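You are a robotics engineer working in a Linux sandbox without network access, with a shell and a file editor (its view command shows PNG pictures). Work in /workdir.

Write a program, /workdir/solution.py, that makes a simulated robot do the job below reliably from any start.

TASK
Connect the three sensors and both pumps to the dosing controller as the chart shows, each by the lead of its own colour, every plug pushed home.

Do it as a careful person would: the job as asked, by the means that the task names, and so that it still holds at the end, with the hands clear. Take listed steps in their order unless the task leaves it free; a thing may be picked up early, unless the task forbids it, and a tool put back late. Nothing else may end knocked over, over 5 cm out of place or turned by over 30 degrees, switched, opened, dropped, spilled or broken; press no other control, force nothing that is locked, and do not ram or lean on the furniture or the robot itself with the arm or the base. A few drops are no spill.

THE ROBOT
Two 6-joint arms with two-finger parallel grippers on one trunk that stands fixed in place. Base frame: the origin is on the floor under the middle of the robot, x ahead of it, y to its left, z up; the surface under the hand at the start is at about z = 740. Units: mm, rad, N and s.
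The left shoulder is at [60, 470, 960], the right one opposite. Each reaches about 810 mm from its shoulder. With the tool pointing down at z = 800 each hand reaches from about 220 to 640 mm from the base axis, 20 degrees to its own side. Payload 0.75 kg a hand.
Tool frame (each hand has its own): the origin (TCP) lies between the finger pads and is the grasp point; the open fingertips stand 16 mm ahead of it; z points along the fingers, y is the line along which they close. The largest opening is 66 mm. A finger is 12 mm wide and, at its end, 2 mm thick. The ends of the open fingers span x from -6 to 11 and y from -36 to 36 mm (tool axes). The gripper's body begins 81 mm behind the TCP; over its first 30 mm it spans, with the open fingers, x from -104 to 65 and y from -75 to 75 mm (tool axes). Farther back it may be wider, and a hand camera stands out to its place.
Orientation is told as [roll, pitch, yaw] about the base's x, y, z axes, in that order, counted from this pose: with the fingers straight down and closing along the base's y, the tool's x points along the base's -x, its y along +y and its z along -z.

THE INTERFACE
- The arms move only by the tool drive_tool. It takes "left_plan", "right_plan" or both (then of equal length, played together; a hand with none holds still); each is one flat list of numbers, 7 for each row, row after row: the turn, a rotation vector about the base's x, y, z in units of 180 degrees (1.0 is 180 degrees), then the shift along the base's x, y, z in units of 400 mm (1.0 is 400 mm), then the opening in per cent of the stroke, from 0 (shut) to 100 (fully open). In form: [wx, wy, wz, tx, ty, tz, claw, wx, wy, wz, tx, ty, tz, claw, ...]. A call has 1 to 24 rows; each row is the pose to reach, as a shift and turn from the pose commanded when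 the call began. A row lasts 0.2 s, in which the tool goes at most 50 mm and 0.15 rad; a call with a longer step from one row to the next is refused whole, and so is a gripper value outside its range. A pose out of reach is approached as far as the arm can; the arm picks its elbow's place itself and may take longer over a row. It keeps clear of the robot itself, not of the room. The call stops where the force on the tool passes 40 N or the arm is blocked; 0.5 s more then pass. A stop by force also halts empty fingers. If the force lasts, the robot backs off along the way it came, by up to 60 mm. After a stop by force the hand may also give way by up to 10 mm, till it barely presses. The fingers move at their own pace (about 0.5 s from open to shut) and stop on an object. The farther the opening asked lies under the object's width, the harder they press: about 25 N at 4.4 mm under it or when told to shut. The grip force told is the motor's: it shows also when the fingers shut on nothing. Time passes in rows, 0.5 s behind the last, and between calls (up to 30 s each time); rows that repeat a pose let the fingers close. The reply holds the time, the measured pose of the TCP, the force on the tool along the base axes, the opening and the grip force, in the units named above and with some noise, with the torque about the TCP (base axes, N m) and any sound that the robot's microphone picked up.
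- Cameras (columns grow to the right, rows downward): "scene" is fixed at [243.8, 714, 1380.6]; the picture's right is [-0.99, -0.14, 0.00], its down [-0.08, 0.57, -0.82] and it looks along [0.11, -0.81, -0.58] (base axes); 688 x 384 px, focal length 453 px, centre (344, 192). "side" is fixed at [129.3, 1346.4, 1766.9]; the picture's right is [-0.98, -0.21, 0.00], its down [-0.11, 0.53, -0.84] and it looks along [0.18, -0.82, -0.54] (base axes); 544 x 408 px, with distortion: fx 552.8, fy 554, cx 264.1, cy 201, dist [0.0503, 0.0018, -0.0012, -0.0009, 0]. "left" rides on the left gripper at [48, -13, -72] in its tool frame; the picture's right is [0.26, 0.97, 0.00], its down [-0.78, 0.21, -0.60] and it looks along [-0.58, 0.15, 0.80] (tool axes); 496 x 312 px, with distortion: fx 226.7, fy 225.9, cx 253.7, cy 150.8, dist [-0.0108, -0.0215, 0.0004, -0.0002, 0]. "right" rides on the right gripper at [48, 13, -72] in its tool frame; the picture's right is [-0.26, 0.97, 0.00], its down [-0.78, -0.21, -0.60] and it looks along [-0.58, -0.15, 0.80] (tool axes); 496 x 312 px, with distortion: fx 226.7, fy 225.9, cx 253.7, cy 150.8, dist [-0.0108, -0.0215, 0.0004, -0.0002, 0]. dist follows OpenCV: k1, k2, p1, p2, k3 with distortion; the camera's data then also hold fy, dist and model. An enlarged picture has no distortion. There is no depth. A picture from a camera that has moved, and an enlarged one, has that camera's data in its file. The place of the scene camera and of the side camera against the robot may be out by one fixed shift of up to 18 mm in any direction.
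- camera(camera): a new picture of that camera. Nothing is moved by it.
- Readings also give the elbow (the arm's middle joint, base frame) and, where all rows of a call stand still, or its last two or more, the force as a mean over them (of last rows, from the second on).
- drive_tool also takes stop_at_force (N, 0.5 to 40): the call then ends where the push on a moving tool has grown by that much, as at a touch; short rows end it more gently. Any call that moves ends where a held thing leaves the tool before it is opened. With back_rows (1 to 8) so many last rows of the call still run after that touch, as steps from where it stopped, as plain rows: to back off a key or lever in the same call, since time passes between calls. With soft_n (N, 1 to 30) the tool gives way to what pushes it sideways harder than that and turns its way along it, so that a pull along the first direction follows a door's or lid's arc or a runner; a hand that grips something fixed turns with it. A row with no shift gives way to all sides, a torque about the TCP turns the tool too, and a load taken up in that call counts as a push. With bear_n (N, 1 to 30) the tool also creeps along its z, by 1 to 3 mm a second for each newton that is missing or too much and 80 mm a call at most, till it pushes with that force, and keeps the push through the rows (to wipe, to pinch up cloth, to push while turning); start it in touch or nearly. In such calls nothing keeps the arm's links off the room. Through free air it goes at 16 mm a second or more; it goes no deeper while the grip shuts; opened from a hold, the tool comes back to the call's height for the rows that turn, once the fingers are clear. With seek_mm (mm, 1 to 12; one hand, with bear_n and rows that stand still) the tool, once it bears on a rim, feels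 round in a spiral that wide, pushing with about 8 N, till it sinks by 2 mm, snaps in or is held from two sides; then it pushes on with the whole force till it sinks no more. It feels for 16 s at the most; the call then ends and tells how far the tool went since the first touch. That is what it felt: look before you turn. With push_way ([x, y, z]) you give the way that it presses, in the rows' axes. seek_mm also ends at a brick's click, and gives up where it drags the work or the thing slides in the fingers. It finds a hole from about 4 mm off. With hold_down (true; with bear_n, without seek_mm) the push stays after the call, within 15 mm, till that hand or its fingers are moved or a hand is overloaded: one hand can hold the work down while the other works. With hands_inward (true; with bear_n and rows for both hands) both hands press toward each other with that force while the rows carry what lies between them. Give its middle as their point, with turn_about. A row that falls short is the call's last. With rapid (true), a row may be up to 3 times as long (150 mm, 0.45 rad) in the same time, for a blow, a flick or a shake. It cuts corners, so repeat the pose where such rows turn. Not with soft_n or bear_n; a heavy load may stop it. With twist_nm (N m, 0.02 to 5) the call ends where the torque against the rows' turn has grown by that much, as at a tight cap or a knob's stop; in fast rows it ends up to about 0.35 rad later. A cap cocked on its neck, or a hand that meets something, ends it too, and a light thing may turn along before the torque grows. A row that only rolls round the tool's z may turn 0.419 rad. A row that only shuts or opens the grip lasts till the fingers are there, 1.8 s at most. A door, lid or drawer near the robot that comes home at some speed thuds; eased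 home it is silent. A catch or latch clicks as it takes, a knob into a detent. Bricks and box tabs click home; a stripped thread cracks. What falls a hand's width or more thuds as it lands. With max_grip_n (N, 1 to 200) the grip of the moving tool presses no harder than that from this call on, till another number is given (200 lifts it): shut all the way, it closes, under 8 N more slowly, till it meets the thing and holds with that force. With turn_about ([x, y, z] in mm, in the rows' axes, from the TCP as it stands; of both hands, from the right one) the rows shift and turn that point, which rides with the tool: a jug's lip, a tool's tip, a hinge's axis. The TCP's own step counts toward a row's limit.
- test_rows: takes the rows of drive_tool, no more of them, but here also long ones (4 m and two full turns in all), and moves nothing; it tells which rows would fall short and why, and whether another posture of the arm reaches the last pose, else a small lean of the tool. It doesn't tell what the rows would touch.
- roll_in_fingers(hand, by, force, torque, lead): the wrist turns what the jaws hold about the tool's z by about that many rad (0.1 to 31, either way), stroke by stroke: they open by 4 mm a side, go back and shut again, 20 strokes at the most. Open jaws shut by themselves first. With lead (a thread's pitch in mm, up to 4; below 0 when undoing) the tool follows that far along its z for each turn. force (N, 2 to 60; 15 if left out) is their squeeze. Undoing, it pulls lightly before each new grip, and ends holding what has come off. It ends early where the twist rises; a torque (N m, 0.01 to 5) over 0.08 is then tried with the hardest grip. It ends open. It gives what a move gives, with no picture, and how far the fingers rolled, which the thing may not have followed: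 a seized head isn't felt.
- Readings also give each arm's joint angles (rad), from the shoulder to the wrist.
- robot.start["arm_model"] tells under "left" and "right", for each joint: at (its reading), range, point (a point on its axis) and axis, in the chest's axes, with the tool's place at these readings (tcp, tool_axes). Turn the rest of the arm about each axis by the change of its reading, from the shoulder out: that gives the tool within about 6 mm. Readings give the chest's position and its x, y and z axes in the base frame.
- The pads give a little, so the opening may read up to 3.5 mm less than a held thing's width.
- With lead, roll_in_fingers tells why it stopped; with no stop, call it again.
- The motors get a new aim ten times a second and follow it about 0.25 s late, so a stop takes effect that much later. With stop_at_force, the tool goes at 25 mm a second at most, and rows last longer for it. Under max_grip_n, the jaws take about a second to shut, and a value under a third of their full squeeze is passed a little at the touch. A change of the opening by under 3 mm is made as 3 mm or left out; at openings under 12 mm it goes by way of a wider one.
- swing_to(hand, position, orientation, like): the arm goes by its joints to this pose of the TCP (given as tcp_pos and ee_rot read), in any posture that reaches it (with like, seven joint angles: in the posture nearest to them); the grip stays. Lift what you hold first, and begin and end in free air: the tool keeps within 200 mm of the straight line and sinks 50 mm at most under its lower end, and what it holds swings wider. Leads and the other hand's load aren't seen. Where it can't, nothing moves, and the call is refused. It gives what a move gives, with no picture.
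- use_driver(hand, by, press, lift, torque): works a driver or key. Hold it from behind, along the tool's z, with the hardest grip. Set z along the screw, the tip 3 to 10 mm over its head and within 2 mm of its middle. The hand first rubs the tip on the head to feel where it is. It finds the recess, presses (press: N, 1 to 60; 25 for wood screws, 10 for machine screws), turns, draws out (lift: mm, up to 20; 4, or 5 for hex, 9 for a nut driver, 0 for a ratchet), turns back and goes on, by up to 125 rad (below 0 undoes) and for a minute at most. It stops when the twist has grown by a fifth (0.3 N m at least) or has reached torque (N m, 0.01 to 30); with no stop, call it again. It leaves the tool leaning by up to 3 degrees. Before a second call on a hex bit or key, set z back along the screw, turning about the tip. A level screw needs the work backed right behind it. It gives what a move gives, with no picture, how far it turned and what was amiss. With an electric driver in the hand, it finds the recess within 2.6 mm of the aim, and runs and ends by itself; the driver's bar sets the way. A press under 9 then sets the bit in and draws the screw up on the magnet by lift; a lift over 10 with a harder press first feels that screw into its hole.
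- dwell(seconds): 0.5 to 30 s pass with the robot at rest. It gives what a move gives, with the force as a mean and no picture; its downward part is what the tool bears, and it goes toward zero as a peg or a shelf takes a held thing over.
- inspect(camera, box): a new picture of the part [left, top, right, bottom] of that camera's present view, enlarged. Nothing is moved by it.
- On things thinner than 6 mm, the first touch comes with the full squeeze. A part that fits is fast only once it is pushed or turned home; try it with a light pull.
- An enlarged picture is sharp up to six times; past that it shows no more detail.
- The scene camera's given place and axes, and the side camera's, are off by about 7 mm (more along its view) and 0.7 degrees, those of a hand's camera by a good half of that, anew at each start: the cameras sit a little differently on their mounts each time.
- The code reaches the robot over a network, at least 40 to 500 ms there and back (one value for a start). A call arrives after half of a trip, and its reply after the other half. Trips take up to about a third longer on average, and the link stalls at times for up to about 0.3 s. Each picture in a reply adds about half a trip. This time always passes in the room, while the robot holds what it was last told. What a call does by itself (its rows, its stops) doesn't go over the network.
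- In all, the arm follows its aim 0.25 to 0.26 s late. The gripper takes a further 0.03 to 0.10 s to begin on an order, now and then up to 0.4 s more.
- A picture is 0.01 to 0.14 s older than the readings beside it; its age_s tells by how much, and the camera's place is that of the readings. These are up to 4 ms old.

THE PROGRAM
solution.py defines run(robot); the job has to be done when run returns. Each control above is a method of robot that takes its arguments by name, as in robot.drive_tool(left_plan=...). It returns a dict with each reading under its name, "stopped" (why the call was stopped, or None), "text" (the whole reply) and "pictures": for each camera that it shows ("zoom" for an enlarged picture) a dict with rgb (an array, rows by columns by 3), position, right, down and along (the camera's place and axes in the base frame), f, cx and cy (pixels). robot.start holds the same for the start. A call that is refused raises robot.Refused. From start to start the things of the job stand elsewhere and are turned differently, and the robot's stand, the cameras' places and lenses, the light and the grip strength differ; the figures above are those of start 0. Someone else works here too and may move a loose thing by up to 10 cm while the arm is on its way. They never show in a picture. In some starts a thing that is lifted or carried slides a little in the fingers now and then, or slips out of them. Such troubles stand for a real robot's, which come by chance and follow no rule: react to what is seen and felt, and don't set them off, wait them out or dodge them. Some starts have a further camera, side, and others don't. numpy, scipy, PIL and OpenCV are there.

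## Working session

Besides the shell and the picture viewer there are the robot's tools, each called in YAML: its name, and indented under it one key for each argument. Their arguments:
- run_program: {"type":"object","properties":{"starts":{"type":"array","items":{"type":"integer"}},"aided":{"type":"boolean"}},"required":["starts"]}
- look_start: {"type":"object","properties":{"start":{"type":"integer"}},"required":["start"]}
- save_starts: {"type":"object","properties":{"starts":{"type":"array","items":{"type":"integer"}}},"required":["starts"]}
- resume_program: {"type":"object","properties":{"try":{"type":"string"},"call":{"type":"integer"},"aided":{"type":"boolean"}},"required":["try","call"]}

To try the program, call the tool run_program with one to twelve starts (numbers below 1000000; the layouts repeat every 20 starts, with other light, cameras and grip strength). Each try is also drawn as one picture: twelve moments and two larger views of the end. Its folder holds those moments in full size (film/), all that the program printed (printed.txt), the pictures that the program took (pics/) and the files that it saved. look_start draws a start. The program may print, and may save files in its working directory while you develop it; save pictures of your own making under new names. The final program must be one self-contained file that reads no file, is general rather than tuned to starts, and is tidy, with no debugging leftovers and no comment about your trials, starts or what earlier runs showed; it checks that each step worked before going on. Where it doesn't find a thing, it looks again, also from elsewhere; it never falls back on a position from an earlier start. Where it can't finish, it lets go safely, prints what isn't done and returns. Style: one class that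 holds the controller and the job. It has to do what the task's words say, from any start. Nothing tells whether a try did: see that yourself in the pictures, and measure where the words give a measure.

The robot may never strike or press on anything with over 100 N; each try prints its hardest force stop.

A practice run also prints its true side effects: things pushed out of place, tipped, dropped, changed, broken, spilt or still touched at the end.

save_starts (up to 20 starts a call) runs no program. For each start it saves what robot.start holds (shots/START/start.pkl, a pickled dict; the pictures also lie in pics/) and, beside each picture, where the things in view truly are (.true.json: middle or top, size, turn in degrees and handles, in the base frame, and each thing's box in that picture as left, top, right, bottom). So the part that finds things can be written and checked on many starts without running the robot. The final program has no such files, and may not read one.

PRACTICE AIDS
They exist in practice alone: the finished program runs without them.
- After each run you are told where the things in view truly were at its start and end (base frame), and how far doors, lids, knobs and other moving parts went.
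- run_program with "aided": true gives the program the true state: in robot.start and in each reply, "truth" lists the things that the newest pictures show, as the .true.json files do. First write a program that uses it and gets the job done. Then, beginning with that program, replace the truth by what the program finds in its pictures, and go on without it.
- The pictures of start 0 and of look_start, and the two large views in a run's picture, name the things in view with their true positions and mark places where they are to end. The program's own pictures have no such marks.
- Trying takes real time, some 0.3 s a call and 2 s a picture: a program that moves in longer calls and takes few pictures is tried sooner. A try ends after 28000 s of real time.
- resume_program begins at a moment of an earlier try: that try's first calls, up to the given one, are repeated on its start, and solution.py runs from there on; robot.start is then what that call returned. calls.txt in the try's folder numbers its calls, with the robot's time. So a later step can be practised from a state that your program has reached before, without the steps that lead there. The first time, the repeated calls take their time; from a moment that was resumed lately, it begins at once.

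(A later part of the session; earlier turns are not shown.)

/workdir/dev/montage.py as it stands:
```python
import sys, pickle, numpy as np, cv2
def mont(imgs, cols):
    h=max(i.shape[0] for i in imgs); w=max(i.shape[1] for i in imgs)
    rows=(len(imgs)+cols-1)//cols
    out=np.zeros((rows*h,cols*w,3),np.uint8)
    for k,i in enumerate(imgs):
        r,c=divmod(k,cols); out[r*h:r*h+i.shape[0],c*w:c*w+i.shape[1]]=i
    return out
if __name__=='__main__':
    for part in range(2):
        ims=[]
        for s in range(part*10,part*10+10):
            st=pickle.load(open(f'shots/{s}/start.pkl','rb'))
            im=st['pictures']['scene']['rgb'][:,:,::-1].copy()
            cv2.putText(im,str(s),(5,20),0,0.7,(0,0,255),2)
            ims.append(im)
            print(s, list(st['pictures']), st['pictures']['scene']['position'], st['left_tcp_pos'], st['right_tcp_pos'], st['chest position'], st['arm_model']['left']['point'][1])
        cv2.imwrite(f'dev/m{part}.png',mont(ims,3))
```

View /workdir/dev/m0.png

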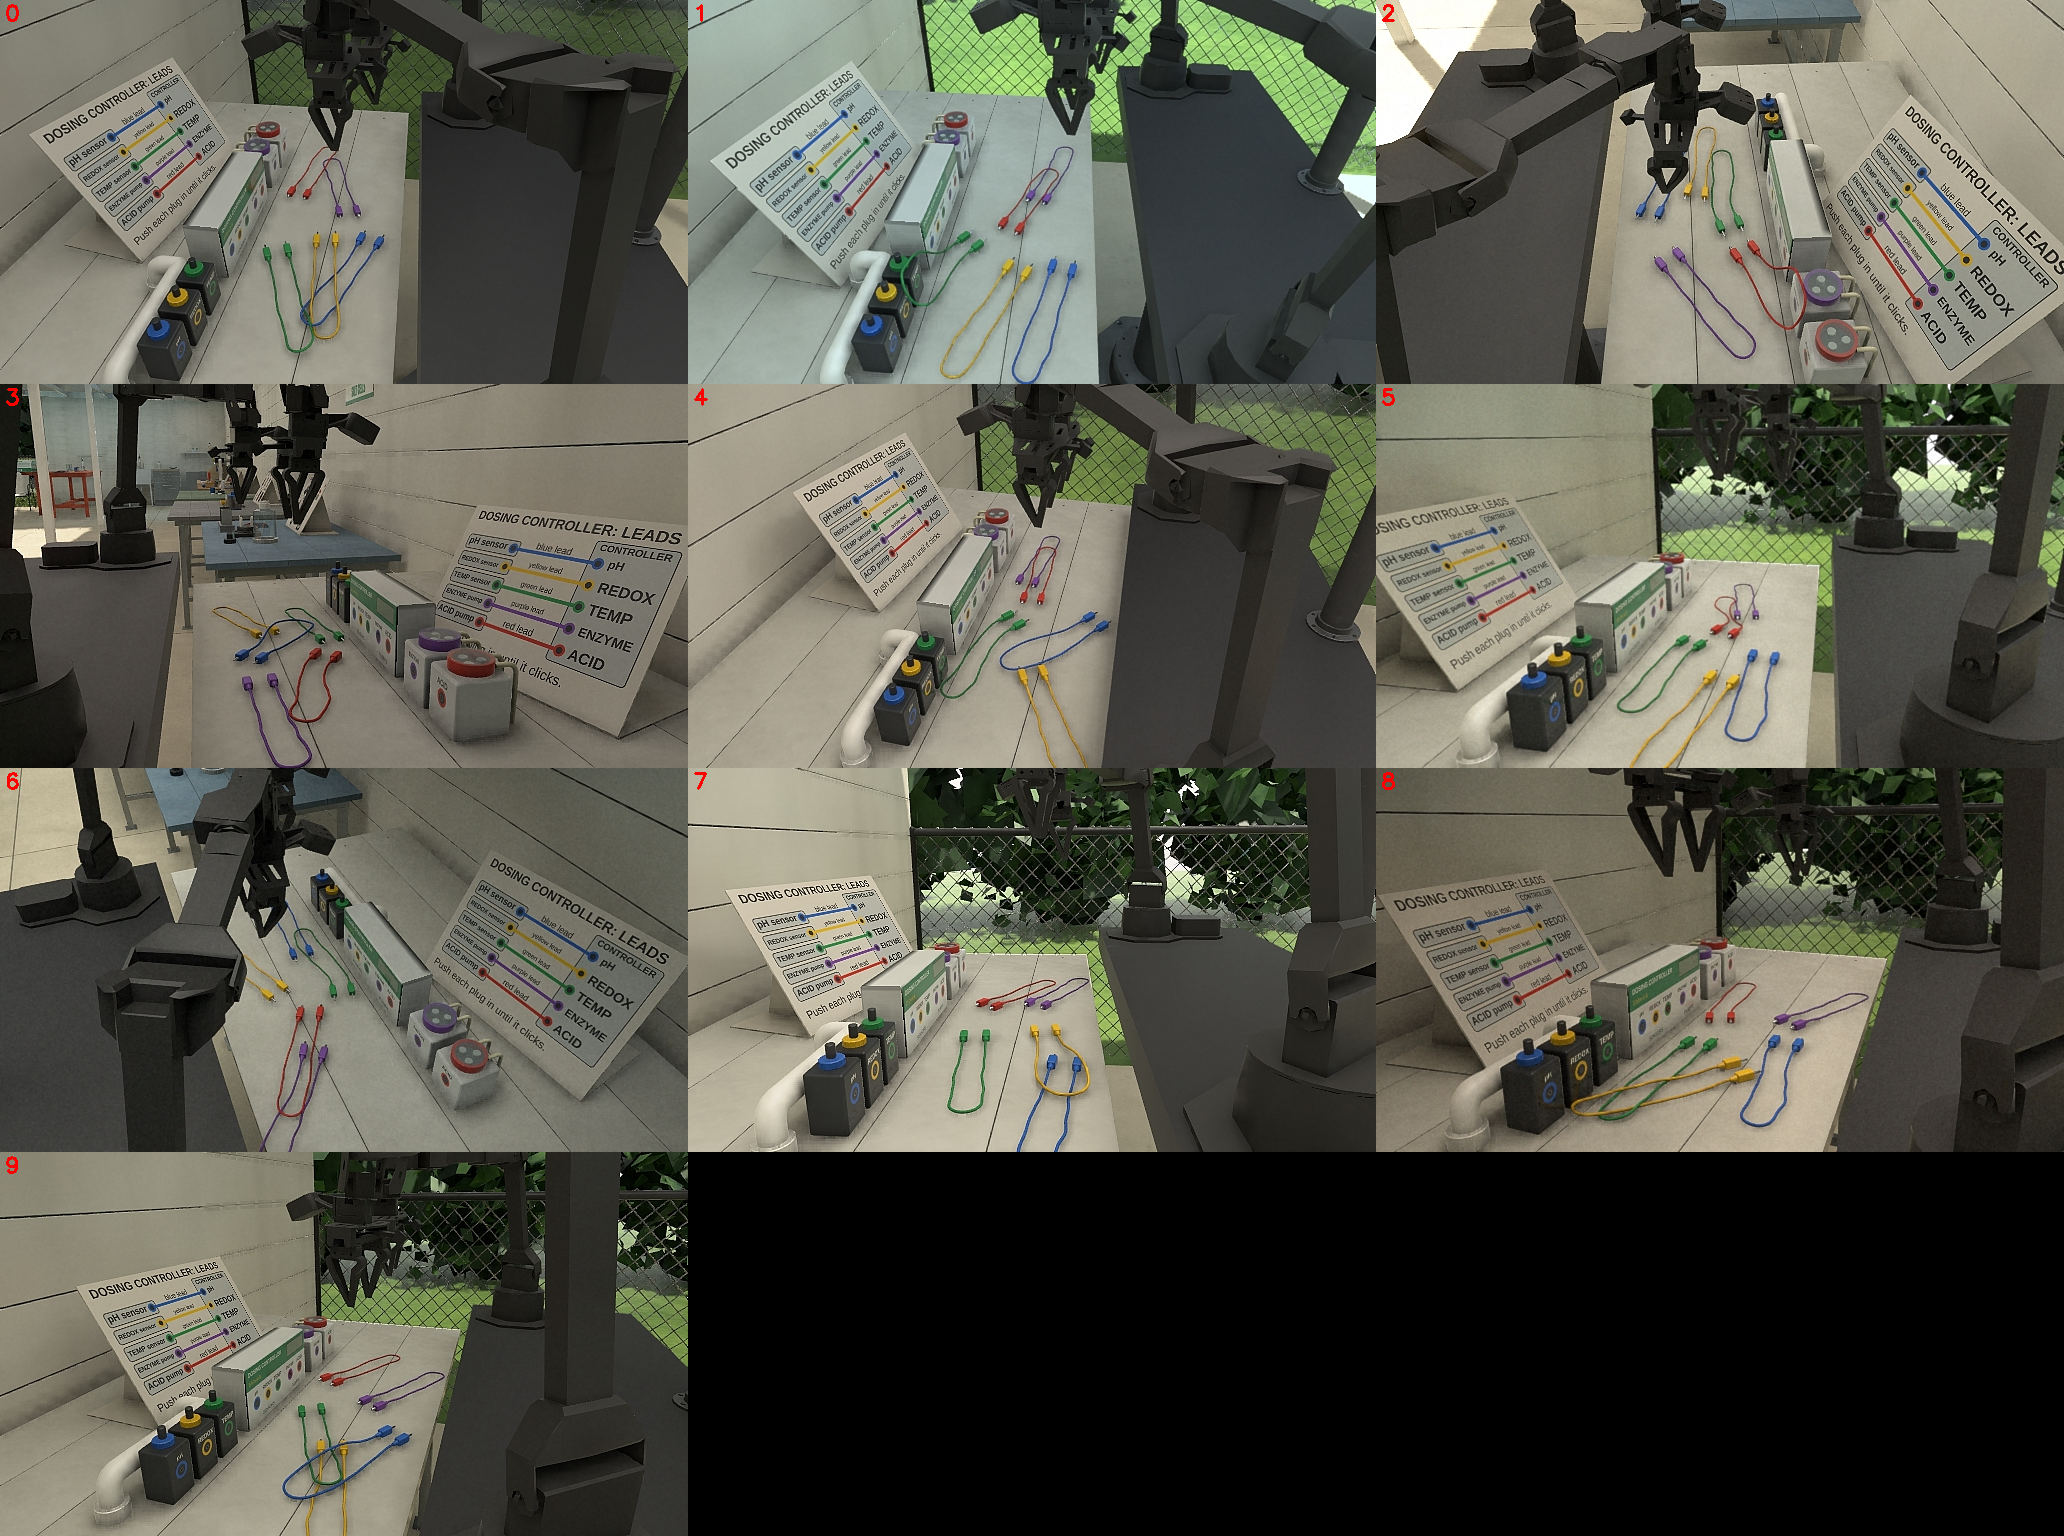

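View /workdir/dev/m1.png

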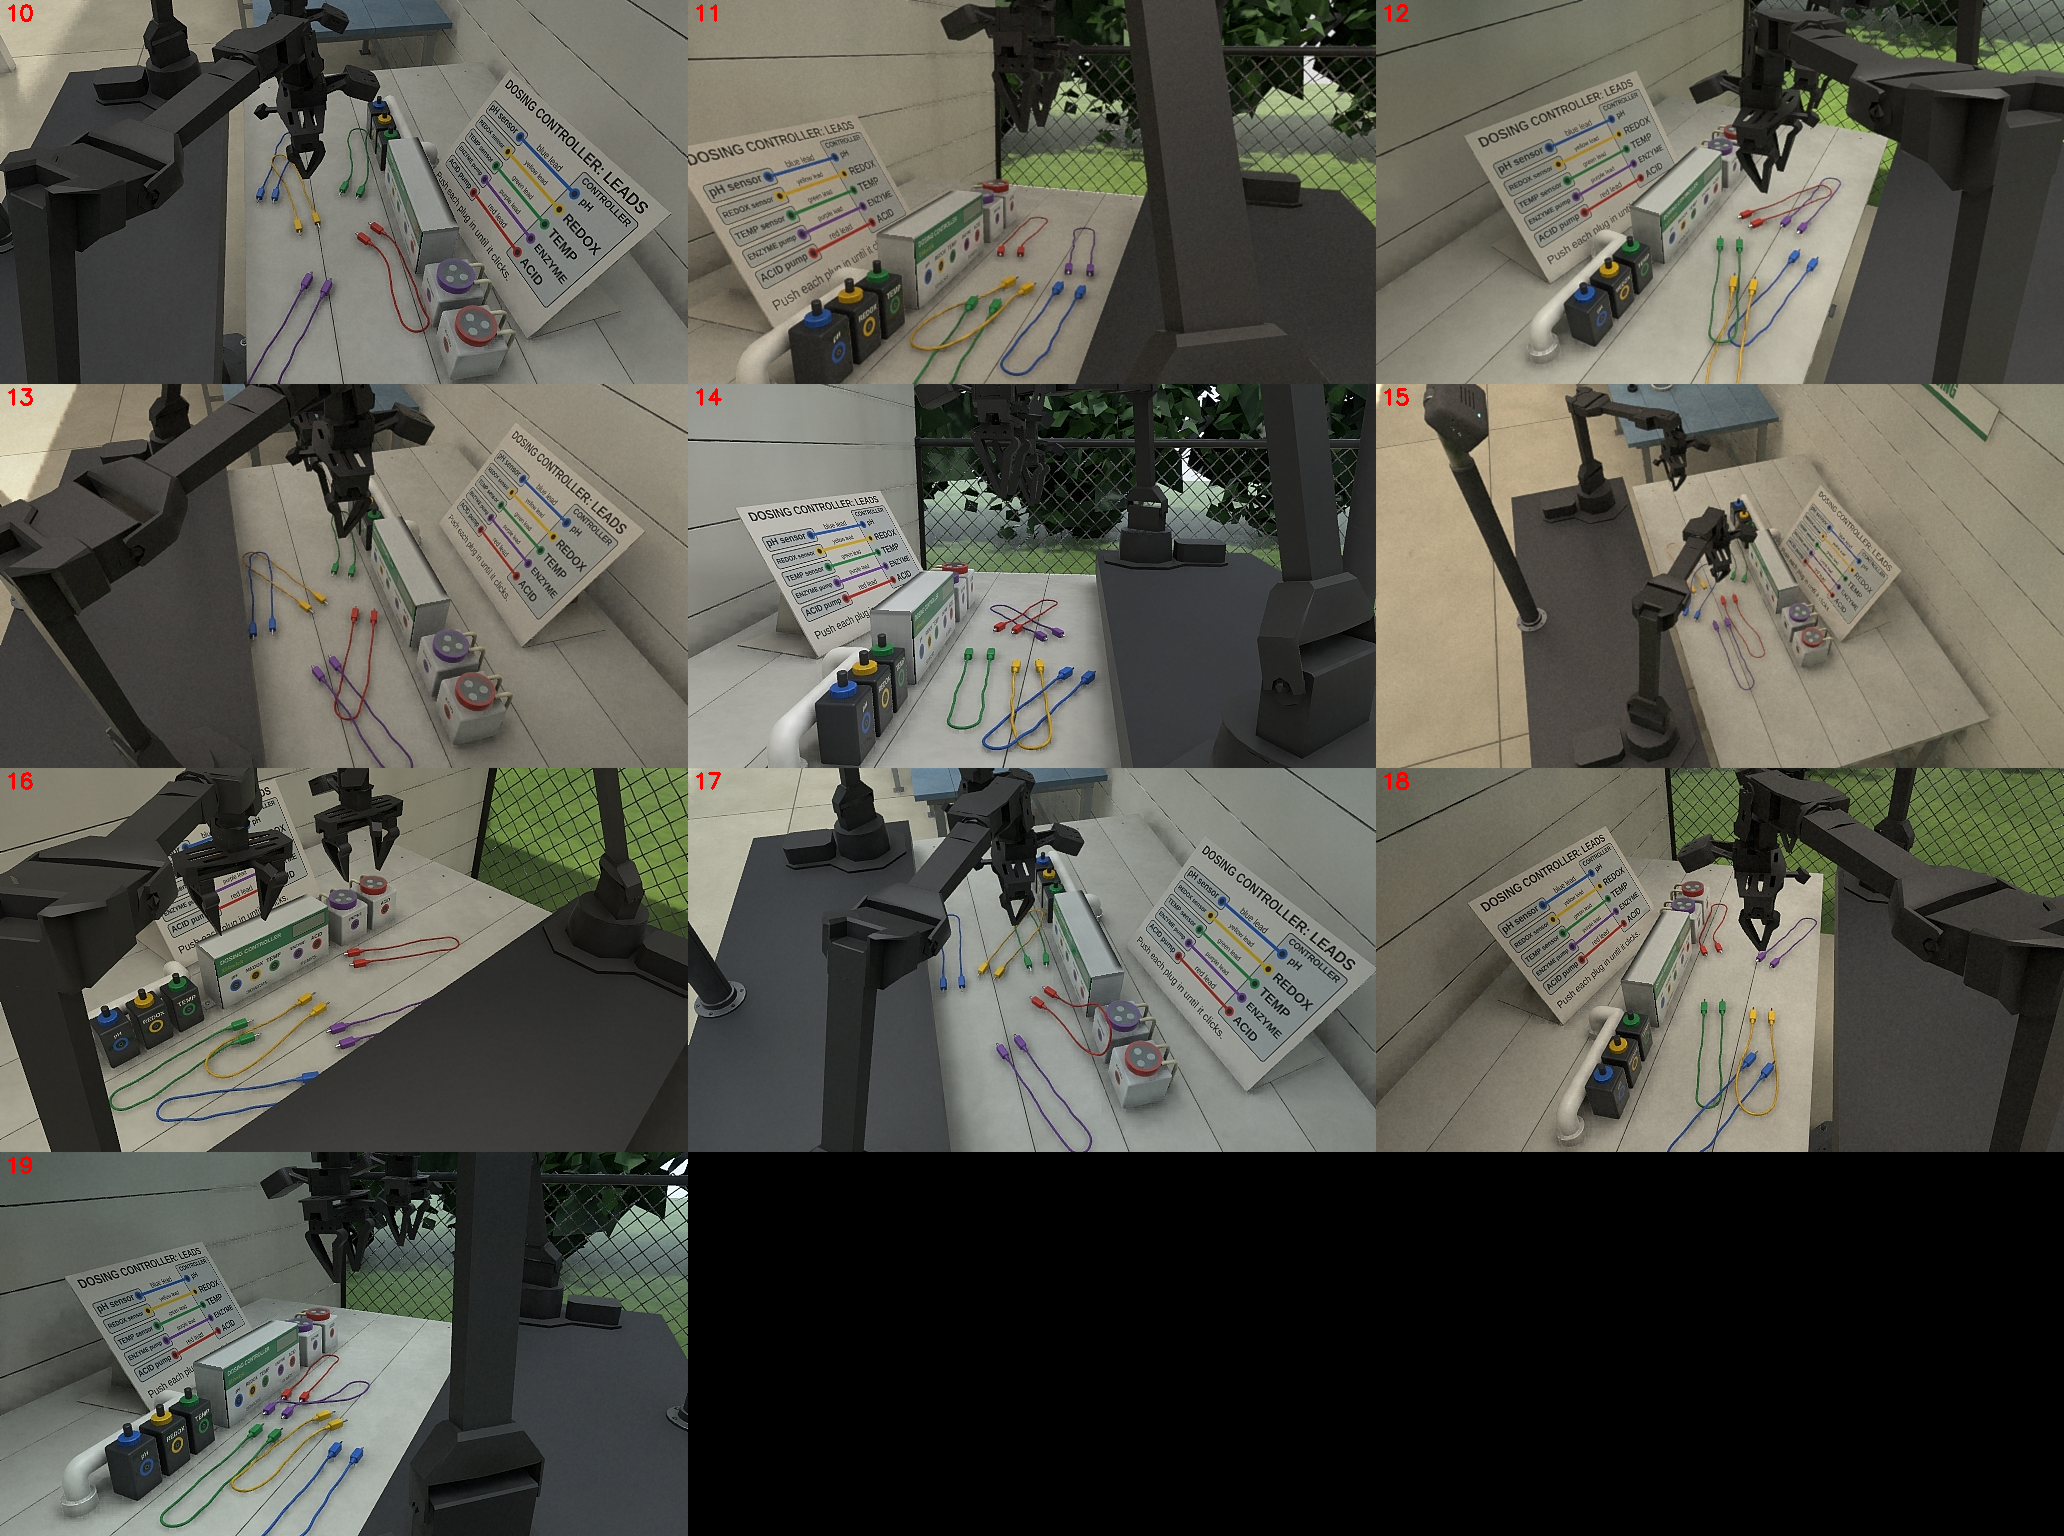

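```bash
cd /workdir; python3 - <<'EOF'
import json,glob
for s in range(20):
    things={}
    for f in glob.glob(f'shots/{s}/pics/*.true.json'):
        for t in json.load(open(f))['things']:
            things[(t['name'],tuple(t['centre']))]=t
    print(s, ' | '.join(f"{k[0][:3]}{'L' if 'lead' in k[0] else ''} {k[1][0]:.0f},{k[1][1]:.0f},{k[1][2]:.0f}" for k in sorted(things) if 'lead' not in k[0]))
    print('   other', {k[0] for k in things if 'lead' not in k[0] and 'plug' not in k[0]})
EOF
cat > solution.py <<'EOF'
import numpy as np
def run(robot):
    for k,v in robot.start.items():
        if k not in ('pictures','arm_model','text'): print(k,v)
    r=robot.inspect(camera='scene', box=[130,100,300,280])
    print(r['text'])
    r=robot.inspect(camera='scene', box=[250,220,400,300])
    r=robot.inspect(camera='scene', box=[120,240,260,384])
    r=robot.inspect(camera='right', box=[160,160,380,250])
    print({k:v for k,v in r['pictures']['zoom'].items() if k!='rgb'}, r['pictures']['zoom']['rgb'].shape)
    r=robot.inspect(camera='right', box=[220,0,340,100])
    print({k:v for k,v in r['pictures']['zoom'].items() if k!='rgb'}, r['pictures']['zoom']['rgb'].shape)
    r=robot.inspect(camera='left', box=[150,110,320,200])
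    print(r.keys())
    r=robot.drive_tool(left_plan=[0,0,0,0,0,-0.1,100, 0,0,0,0,0,-0.2,100])
    print(r['text']); print(r.keys(), r['pictures'].keys())
    print([m for m in dir(robot) if not m.startswith('__')])
EOF
```

```text
0 blu 255,-3,747 | blu 294,-11,747 | gre 438,44,747 | gre 477,61,747 | pur 314,-103,747 | pur 353,-94,747 | red 439,-151,747 | red 478,-157,747 | yel 347,0,747 | yel 385,7,747
   other set()
1 blu 305,212,747 | blu 344,204,747 | gre 499,163,747 | gre 532,140,747 | pur 368,-1,747 | pur 407,-10,747 | red 420,105,747 | red 457,90,747 | yel 392,227,747 | yel 429,213,747
   other set()
2 blu 257,62,747 | blu 296,52,747 | gre 420,6,747 | gre 459,16,747 | pur 302,-81,747 | pur 335,-59,747 | red 444,-68,747 | red 481,-51,747 | yel 357,115,747 | yel 393,104,747
   other set()
3 blu 295,-31,747 | blu 328,-54,747 | gre 452,19,747 | gre 492,24,747 | pur 294,-155,747 | pur 334,-153,747 | red 426,-56,747 | red 458,-80,747 | yel 335,83,747 | yel 372,96,747
   other set()
4 blu 207,-18,747 | blu 239,-42,747 | gre 380,17,747 | gre 411,-7,747 | pur 381,-145,747 | pur 421,-149,747 | red 355,-83,747 | red 394,-79,747 | yel 304,142,747 | yel 339,162,747
   other set()
5 blu 276,85,747 | blu 316,81,747 | gre 419,56,747 | gre 457,43,747 | pur 339,-119,747 | pur 379,-112,747 | red 367,-8,747 | red 405,-21,747 | yel 332,184,747 | yel 371,175,747
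   other set()
6 blu 412,207,747 | blu 452,205,747 | gre 450,56,747 | gre 489,47,747 | pur 335,-69,747 | pur 367,-91,747 | red 362,25,747 | red 401,11,747 | yel 318,101,747 | yel 356,115,747
   other set()
7 blu 254,148,747 | blu 294,142,747 | gre 416,41,747 | gre 456,46,747 | pur 316,-130,747 | pur 352,-147,747 | red 420,-118,747 | red 455,-139,747 | yel 292,9,747 | yel 331,17,747
   other set()
8 blu 300,0,747 | blu 340,-2,747 | gre 435,46,747 | gre 473,51,747 | pur 319,-85,747 | pur 355,-102,747 | red 445,-79,747 | red 483,-66,747 | yel 346,131,747 | yel 377,99,747
   other set()
9 blu 254,85,747 | blu 289,66,747 | gre 434,15,747 | gre 468,36,747 | pur 325,-29,747 | pur 360,-48,747 | red 446,-122,747 | red 482,-140,747 | yel 346,141,747 | yel 383,152,747
   other set()
10 blu 246,132,747 | blu 279,123,747 | gre 434,124,747 | gre 468,104,747 | pur 325,-120,747 | pur 359,-141,747 | red 450,-33,747 | red 483,-9,747 | yel 321,22,747 | yel 361,36,747
   other set()
11 blu 247,-99,747 | blu 287,-102,747 | gre 366,-9,747 | gre 406,-7,747 | pur 249,-190,747 | pur 288,-183,747 | red 400,-234,747 | red 439,-224,747 | yel 337,-83,747 | yel 375,-96,747
   other set()
12 blu 266,12,747 | blu 305,4,747 | gre 419,20,747 | gre 457,33,747 | pur 318,-91,747 | pur 357,-96,747 | red 413,-64,747 | red 447,-84,747 | yel 350,118,747 | yel 387,125,747
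   other set()
13 blu 185,-118,747 | blu 225,-114,747 | gre 390,23,747 | gre 426,5,747 | pur 292,-253,747 | pur 328,-238,747 | red 398,-125,747 | red 435,-142,747 | yel 302,-79,747 | yel 338,-63,747
   other set()
14 blu 206,39,747 | blu 243,27,747 | gre 381,-42,747 | gre 421,-39,747 | pur 265,-164,747 | pur 297,-140,747 | red 349,-175,747 | red 387,-185,747 | yel 290,2,747 | yel 330,7,747
   other set()
15 blu 252,-43,747 | blu 284,-66,747 | gre 447,57,747 | gre 480,35,747 | pur 330,-123,747 | pur 370,-122,747 | red 384,-32,747 | red 424,-36,747 | yel 301,41,747 | yel 341,47,747
   other set()
16 blu 204,138,747 | blu 238,117,747 | gre 383,144,747 | gre 422,133,747 | pur 256,21,747 | pur 294,9,747 | red 407,-155,747 | red 443,-172,747 | yel 356,-2,747 | yel 396,1,747
   other set()
17 blu 204,23,747 | blu 244,19,747 | gre 400,44,747 | gre 442,45,747 | pur 296,-179,747 | pur 334,-166,747 | red 393,-74,747 | red 426,-52,747 | yel 295,49,747 | yel 329,29,747
   other set()
18 blu 294,147,747 | blu 330,129,747 | gre 413,0,747 | gre 452,8,747 | pur 317,-177,747 | pur 353,-194,747 | red 467,-212,747 | red 502,-191,747 | yel 303,7,747 | yel 343,12,747
   other set()
19 blu 282,170,747 | blu 322,170,747 | gre 438,174,747 | gre 478,174,747 | pur 459,96,747 | pur 499,98,747 | red 460,25,747 | red 500,31,747 | yel 355,96,747 | yel 389,76,747
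   other set()
```

run_program:
  starts: [0]
  aided: true

```text
start 0: the program ran to its end; ended at 6 s after 7 calls; force stops 0; side effects: none; picture: runs/002_start0/film.png
truly, at the start (base frame, mm): blue lead middle [322.0, 122.0, 744.0]; blue plug middle [255.0, -3.0, 747.0], turned 136.0 degrees; blue plug middle [294.0, -11.0, 747.0], turned -164.0 degrees; yellow lead middle [344.0, 140.0, 745.0]; yellow plug middle [347.0, 0.0, 747.0], turned -61.0 degrees; yellow plug middle [385.0, 7.0, 747.0], turned -67.0 degrees; green lead middle [400.0, 178.0, 745.0]; green plug middle [438.0, 44.0, 747.0], turned 14.0 degrees; green plug middle [477.0, 61.0, 747.0], turned 26.0 degrees; purple lead middle [377.0, -227.0, 743.0]; purple plug middle [314.0, -103.0, 747.0], turned 117.0 degrees; purple plug middle [353.0, -94.0, 747.0], turned -50.0 degrees; red lead middle [438.0, -288.0, 744.0]; red plug middle [439.0, -151.0, 747.0], turned -129.0 degrees; red plug middle [478.0, -157.0, 747.0], turned 177.0 degrees
truly, at the end (base frame, mm): blue lead middle [322.0, 122.0, 744.0]; blue plug middle [255.0, -3.0, 747.0], turned 136.0 degrees; blue plug middle [294.0, -11.0, 747.0], turned -164.0 degrees; yellow lead middle [344.0, 140.0, 745.0]; yellow plug middle [347.0, 0.0, 747.0], turned -61.0 degrees; yellow plug middle [385.0, 7.0, 747.0], turned -67.0 degrees; green lead middle [400.0, 178.0, 745.0]; green plug middle [438.0, 44.0, 747.0], turned 14.0 degrees; green plug middle [477.0, 61.0, 747.0], turned 26.0 degrees; purple lead middle [377.0, -227.0, 743.0]; purple plug middle [314.0, -103.0, 747.0], turned 117.0 degrees; purple plug middle [353.0, -94.0, 747.0], turned -50.0 degrees; red lead middle [438.0, -288.0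, 744.0]; red plug middle [439.0, -151.0, 747.0], turned -129.0 degrees; red plug middle [478.0, -157.0, 747.0], turned 177.0 degrees
tilt': 90, 'foot_top_z': [740.0, 754.0]}, {'name': 'purple plug', 'centre': [353.0, -94.0, 747.0], 'size': [14.0, 14.0, 48.0], 'yaw': -50.0, 'tilt': 90, 'foot_top_z': [740.0, 754.0]}, {'name': 'red lead', 'centre': [438.0, -288.0, 744.0], 'corners': [[406.0, -380.0, 743.0], [438.0, -388.0, 742.0], [475.0, -178.0, 747.0], [435.0, -172.0, 747.0]], 'top_z': 747.0}, {'name': 'red plug', 'centre': [439.0, -151.0, 747.0], 'size': [14.0, 14.0, 48.0], 'yaw': -129.0, 'tilt': 90, 'foot_top_z': [740.0, 754.0]}, {'name': 'red plug', 'centre': [478.0, -157.0, 747.0], 'size': [14.0, 14.0, 48.0], 'yaw': 177.0, 'tilt': 90, 'foot_top_z': [740.0, 754.0]}]
2.13 times; it has an f, cx and cy of its own
{'position': array([ 233.2,  -57.6, 1121.3]), 'right': array([ 0.2532,  0.9673, -0.0126]), 'down': array([ 0.7786, -0.196 ,  0.5962]), 'along': array([ 0.5742, -0.1607, -0.8028]), 'f': 506.3, 'cx': 210.5, 'cy': 32.9, 'age_s': 0.036} (312, 496, 3)
{'position': array([ 233.2,  -57.5, 1121.3]), 'right': array([ 0.2531,  0.9673, -0.0126]), 'down': array([ 0.7786, -0.1959,  0.5962]), 'along': array([ 0.5743, -0.1607, -0.8027]), 'f': 688.5, 'cx': 166.6, 'cy': 466.6, 'age_s': 0.035} (312, 496, 3)
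dict_keys(['stopped', 'text', '2.91 times; it has an f, cx and cy of its own', 'truth', 'pictures'])
t: 5.5
left_tcp_pos: [316.2, 160.5, 1006.3]
left_ee_rot: [0.012, 0.011, 0.0]
left_ft_force: [4.7, -5.1, 4.2]
left_torque: [0.17, 0.09, -0.01]
left_grip_width: 66.1
left_grasp_force: 0.0
left_joint angles: [0.88, 0.164, 0.0, 1.541, 0.0, 1.452, 0.878]
left_elbow: [129.1, 386.9, 1245.9]
right_tcp_pos: [281.1, -71.0, 1048.2]
right_ee_rot: [-0.012, 0.005, 0.003]
right_ft_force: [1.5, 1.2, 1.5]
right_torque: [-0.13, 0.15, 0.01]
right_grip_width: 66.1
right_grasp_force: 0.1
right_joint angles: [1.066, 0.354, 0.0, 1.126, -0.002, 1.676, 1.061]
right_elbow: [137.1, -329.9, 1220.9]
left joints allow a turn about the tool's z of: [3.84, -2.094]
chest position: [0.0, 0.0, 960.2]
chest axes: [[1.0, 0.0, 0.0], [0.0, 1.0, 0.0], [0.0, 0.0, 1.0]]
dict_keys(['stopped', 'text', 't', 'left_tcp_pos', 'left_ee_rot', 'left_ft_force', 'left_torque', 'left_grip_width', 'left_grasp_force', 'left_joint angles', 'left_elbow', 'right_tcp_pos', 'right_ee_rot', 'right_ft_force', 'right_torque', 'right_grip_width', 'right_grasp_force', 'right_joint angles', 'right_elbow', "left joints allow a turn about the tool's z of", 'chest position', 'chest axes', 'truth', 'pictures']) dict_keys([])
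['Refused', '_answer', '_n', 'start']
```

```bash
cd /workdir; ls -R runs; cat runs/002_start0/calls.txt; cut -c1-400 runs/002_start0/printed.txt; python3 - <<'EOF'
import sys; sys.path.insert(0,'dev')
import cv2,glob
from montage import mont
fs=sorted(glob.glob('runs/002_start0/pics/*zoom*.png'))
cv2.imwrite('dev/m.png',mont([cv2.imread(f) for f in fs],2))
EOF
```

```text
runs:
002_start0

runs/002_start0:
calls.txt
film
film.png
pics
printed.txt
solution.py

runs/002_start0/film:
00_0s.png
01_0s.png
02_0s.png
03_6s.png
04_6s.png
05_6s.png
06_6s.png
07_6s.png
08_6s.png
09_6s.png
10_6s.png
11_6s.png

runs/002_start0/pics:
000_left.json
000_left.png
000_right.json
000_right.png
000_scene.json
000_scene.png
000_side.json
000_side.png
001_zoom.json
001_zoom.png
002_zoom.json
002_zoom.png
003_zoom.json
003_zoom.png
004_zoom.json
004_zoom.png
005_zoom.json
005_zoom.png
006_zoom.json
006_zoom.png
1 0.3 s inspect
2 1.0 s inspect
3 1.7 s inspect
4 2.5 s inspect
5 3.2 s inspect
6 3.9 s inspect
7 5.5 s drive_tool
stopped None
t 0.0
left_tcp_pos [316.2, 159.5, 1086.4]
left_ee_rot [0.01, 0.007, -0.002]
left_ft_force [-0.5, 0.6, 0.1]
left_torque [-0.06, -0.03, -0.02]
left_grip_width 66.1
left_grasp_force 0.0
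left_joint angles [0.88, 0.164, 0.0, 1.272, 0.0, 1.717, 0.878]
left_elbow [129.1, 386.9, 1245.9]
right_tcp_pos [281.0, -70.9, 1048.5]
right_ee_rot [-0.013, 0.007, 0.002]
right_ft_force [-0.5, -0.6, 0.6]
right_torque [0.01, -0.03, 0.01]
right_grip_width 66.1
right_grasp_force 0.0
right_joint angles [1.065, 0.354, 0.0, 1.124, 0.0, 1.677, 1.061]
right_elbow [138.0, -329.9, 1221.0]
chest position [0.0, 0.0, 960.2]
chest axes [[1.0, 0.0, 0.0], [0.0, 1.0, 0.0], [0.0, 0.0, 1.0]]
truth [{'name': 'blue lead', 'centre': [322.0, 122.0, 744.0], 'corners': [[263.0, 20.0, 747.0], [300.0, 12.0, 747.0], [374.0, 207.0, 749.0], [346.0, 221.0, 746.0]], 'top_z': 749.0}, {'name': 'blue plug', 'centre': [255.0, -3.0, 747.0], 'size': [14.0, 14.0, 52.0], 'yaw': 136.0, 'tilt': 90, 'foot_top_z': [740.0, 754.0]}, {'name': 'blue plug', 'centre': [294.0, -11.0, 747.0], 'size': [14.0, 14.0, 52.
2.13 times; it has an f, cx and cy of its own
{'position': array([ 233.2,  -57.6, 1121.3]), 'right': array([ 0.2532,  0.9673, -0.0126]), 'down': array([ 0.7786, -0.196 ,  0.5962]), 'along': array([ 0.5742, -0.1607, -0.8028]), 'f': 506.3, 'cx': 210.5, 'cy': 32.9, 'age_s': 0.036} (312, 496, 3)
{'position': array([ 233.2,  -57.5, 1121.3]), 'right': array([ 0.2531,  0.9673, -0.0126]), 'down': array([ 0.7786, -0.1959,  0.5962]), 'along': array([ 0.5743, -0.1607, -0.8027]), 'f': 688.5, 'cx': 166.6, 'cy': 466.6, 'age_s': 0.035} (312, 496, 3)
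dict_keys(['stopped', 'text', '2.91 times; it has an f, cx and cy of its own', 'truth', 'pictures'])
t: 5.5
left_tcp_pos: [316.2, 160.5, 1006.3]
left_ee_rot: [0.012, 0.011, 0.0]
left_ft_force: [4.7, -5.1, 4.2]
left_torque: [0.17, 0.09, -0.01]
left_grip_width: 66.1
left_grasp_force: 0.0
left_joint angles: [0.88, 0.164, 0.0, 1.541, 0.0, 1.452, 0.878]
left_elbow: [129.1, 386.9, 1245.9]
right_tcp_pos: [281.1, -71.0, 1048.2]
right_ee_rot: [-0.012, 0.005, 0.003]
right_ft_force: [1.5, 1.2, 1.5]
right_torque: [-0.13, 0.15, 0.01]
right_grip_width: 66.1
right_grasp_force: 0.1
right_joint angles: [1.066, 0.354, 0.0, 1.126, -0.002, 1.676, 1.061]
right_elbow: [137.1, -329.9, 1220.9]
left joints allow a turn about the tool's z of: [3.84, -2.094]
chest position: [0.0, 0.0, 960.2]
chest axes: [[1.0, 0.0, 0.0], [0.0, 1.0, 0.0], [0.0, 0.0, 1.0]]
dict_keys(['stopped', 'text', 't', 'left_tcp_pos', 'left_ee_rot', 'left_ft_force', 'left_torque', 'left_grip_width', 'left_grasp_force', 'left_joint angles', 'left_elbow', 'right_tcp_pos', 'right_ee_rot', 'right_ft_force', 'right_torque', 'right_grip_width', 'right_grasp_force', 'right_joint angles', 'right_elbow', "left joints allow a turn about the tool's z of", 'chest position', 'chest axes', '
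['Refused', '_answer', '_n', 'start']
```

View /workdir/dev/m.png

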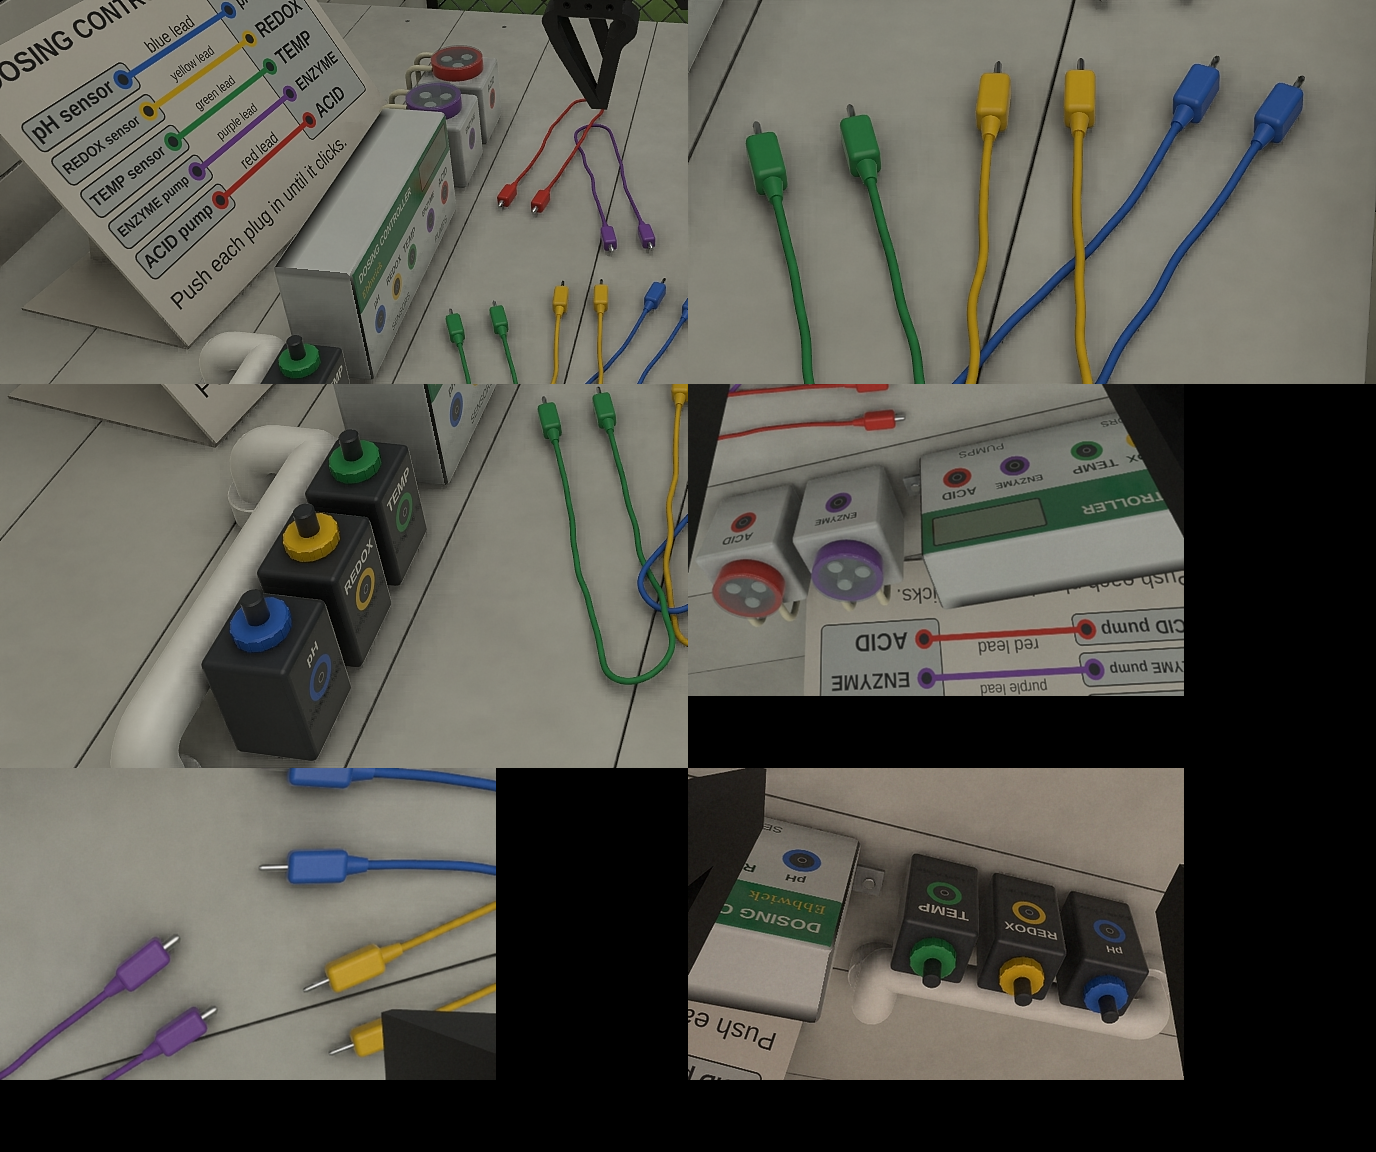

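View /workdir/runs/002_start0/film.png

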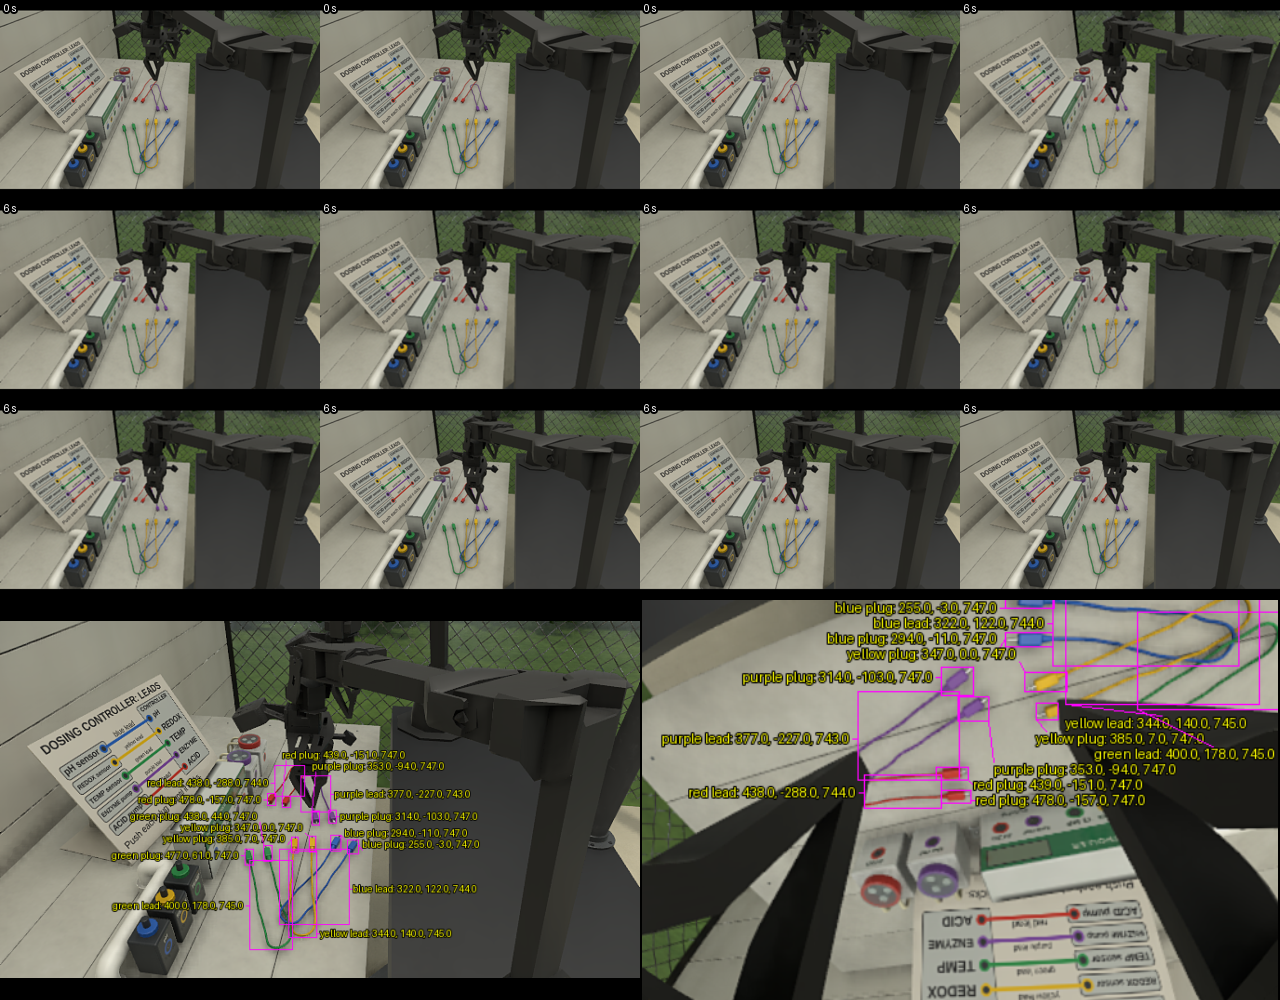

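```bash
cd /workdir; cat > dev/base.py <<'EOF'
import numpy as np, pickle, time
from scipy.spatial.transform import Rotation as Rot
R0=np.diag([-1.,1,-1])
def rpy(r,p,y): return Rot.from_euler('xyz',[r,p,y]).as_matrix()@R0
class X:
    def __init__(s,robot):
        s.r=robot; s.last=robot.start; s.log=[]; s.cmd={}; s.grip={'left':100,'right':100}
        for h in ('left','right'): s.cmd[h]=s.pose(h)
        s.log.append(('start',{k:v for k,v in robot.start.items()},dict(s.cmd)))
    def pose(s,h): return np.array(s.last[h+'_tcp_pos'],float), rpy(*s.last[h+'_ee_rot'])
    def note(s,tag,r):
        if 'left_tcp_pos' in r: s.last=r
        s.log.append((tag,dict(r),dict(s.cmd)))
    def go(s,h,p,R=None,grip=None,step=35,turn=0.12,hold=0,tag='go',**kw):
        p0,Ra=s.cmd[h]
        if R is None: R=Ra
        if grip is not None: s.grip[h]=grip
        p=np.array(p,float)
        w=Rot.from_matrix(R@Ra.T).as_rotvec(); d=p-p0
        n=max(1,int(np.ceil(max(np.linalg.norm(d)/step,np.linalg.norm(w)/turn))))
        k=int(np.ceil(n/(24-hold)))
        m=int(np.ceil(n/k))
        for j in range(k):
            rows=[]
            for i in list(range(1,m+1))+[m]*hold:
                rows+=list(w*i/m/k/np.pi)+list(d*i/m/k/400)+[s.grip[h]]
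            r=s.r.drive_tool(**{h+'_plan':[float(x) for x in rows]},**kw)
            s.cmd[h]=(p0+d*(j+1)/k,Rot.from_rotvec(w*(j+1)/k).as_matrix()@Ra)
            s.note(tag,r)
            if r['stopped']:
                print('STOP',r['stopped']); break
        pm,Rm=s.pose(h)
        print(tag,h,'t',r['t'],'cmd',p.round(1),'err',(pm-p).round(1),'rot',np.degrees(Rot.from_matrix(Rm@R.T).as_rotvec()).round(2),'F',r[h+'_ft_force'],'w',r[h+'_grip_width'],r[h+'_grasp_force'])
        return r
    def cam(s,c,tag='cam'):
        r=s.r.camera(camera=c); s.note(tag,r); return r['pictures'][c]
    def zoom(s,c,box,tag='zoom'):
        r=s.r.inspect(camera=c,box=[float(b) for b in box]); s.note(tag+':'+c,r); return r['pictures']['zoom']
    def save(s): pickle.dump(s.log,open('log.pkl','wb'))
def proj(c,P):
    d=np.array(P,float)-c['position']; z=d@c['along']
    return np.array([c['cx']+c['f']*(d@c['right'])/z,c['cy']+c['f']*(d@c['down'])/z])
EOF
cat > dev/e1.py <<'EOF'
def run(robot):
    x=X(robot); t0=time.time()
    x.go('right',[300,-300,1000],rpy(0,0,0))
    x.go('left',[400,230,860],rpy(0,-0.6,0))
    x.cam('left'); x.zoom('left',[148,70,348,196])
    x.go('left',[470,230,800],rpy(0,-0.6,0))
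    x.cam('left'); x.zoom('left',[148,70,348,196]); x.zoom('left',[207,100,290,152])
    x.cam('scene')
    p=np.array([440,230,830.])
    x.go('left',p)
    for ax in range(3):
        for d in [1,2,3,4,6,8,7,6,5,4,2,0,-2,-4,-6,-4,-2,0]:
            q=p.copy(); q[ax]+=d
            x.go('left',q,tag=f'step{ax}')
    x.go('left',[420,50,860],rpy(0,-0.6,0))
    x.cam('left'); x.zoom('left',[148,70,348,196])
    x.go('left',[420,50,860],rpy(0,-0.6,0),grip=20)
    x.cam('left')
    x.go('left',[420,50,860],rpy(0,-0.6,0),grip=0)
    x.cam('left'); x.cam('scene')
    x.go('left',[350,250,950],rpy(0,-0.3,0),grip=100)
    x.go('right',[420,-200,860],rpy(0,-0.6,0))
    x.cam('right'); x.zoom('right',[148,70,348,196])
    x.go('right',[420,-60,860],rpy(0,-0.6,0))
    x.cam('right'); x.zoom('right',[148,70,348,196])
    x.save(); print('wall',time.time()-t0)
EOF
cat dev/base.py dev/e1.py > solution.py
```

```text
(no output)
```

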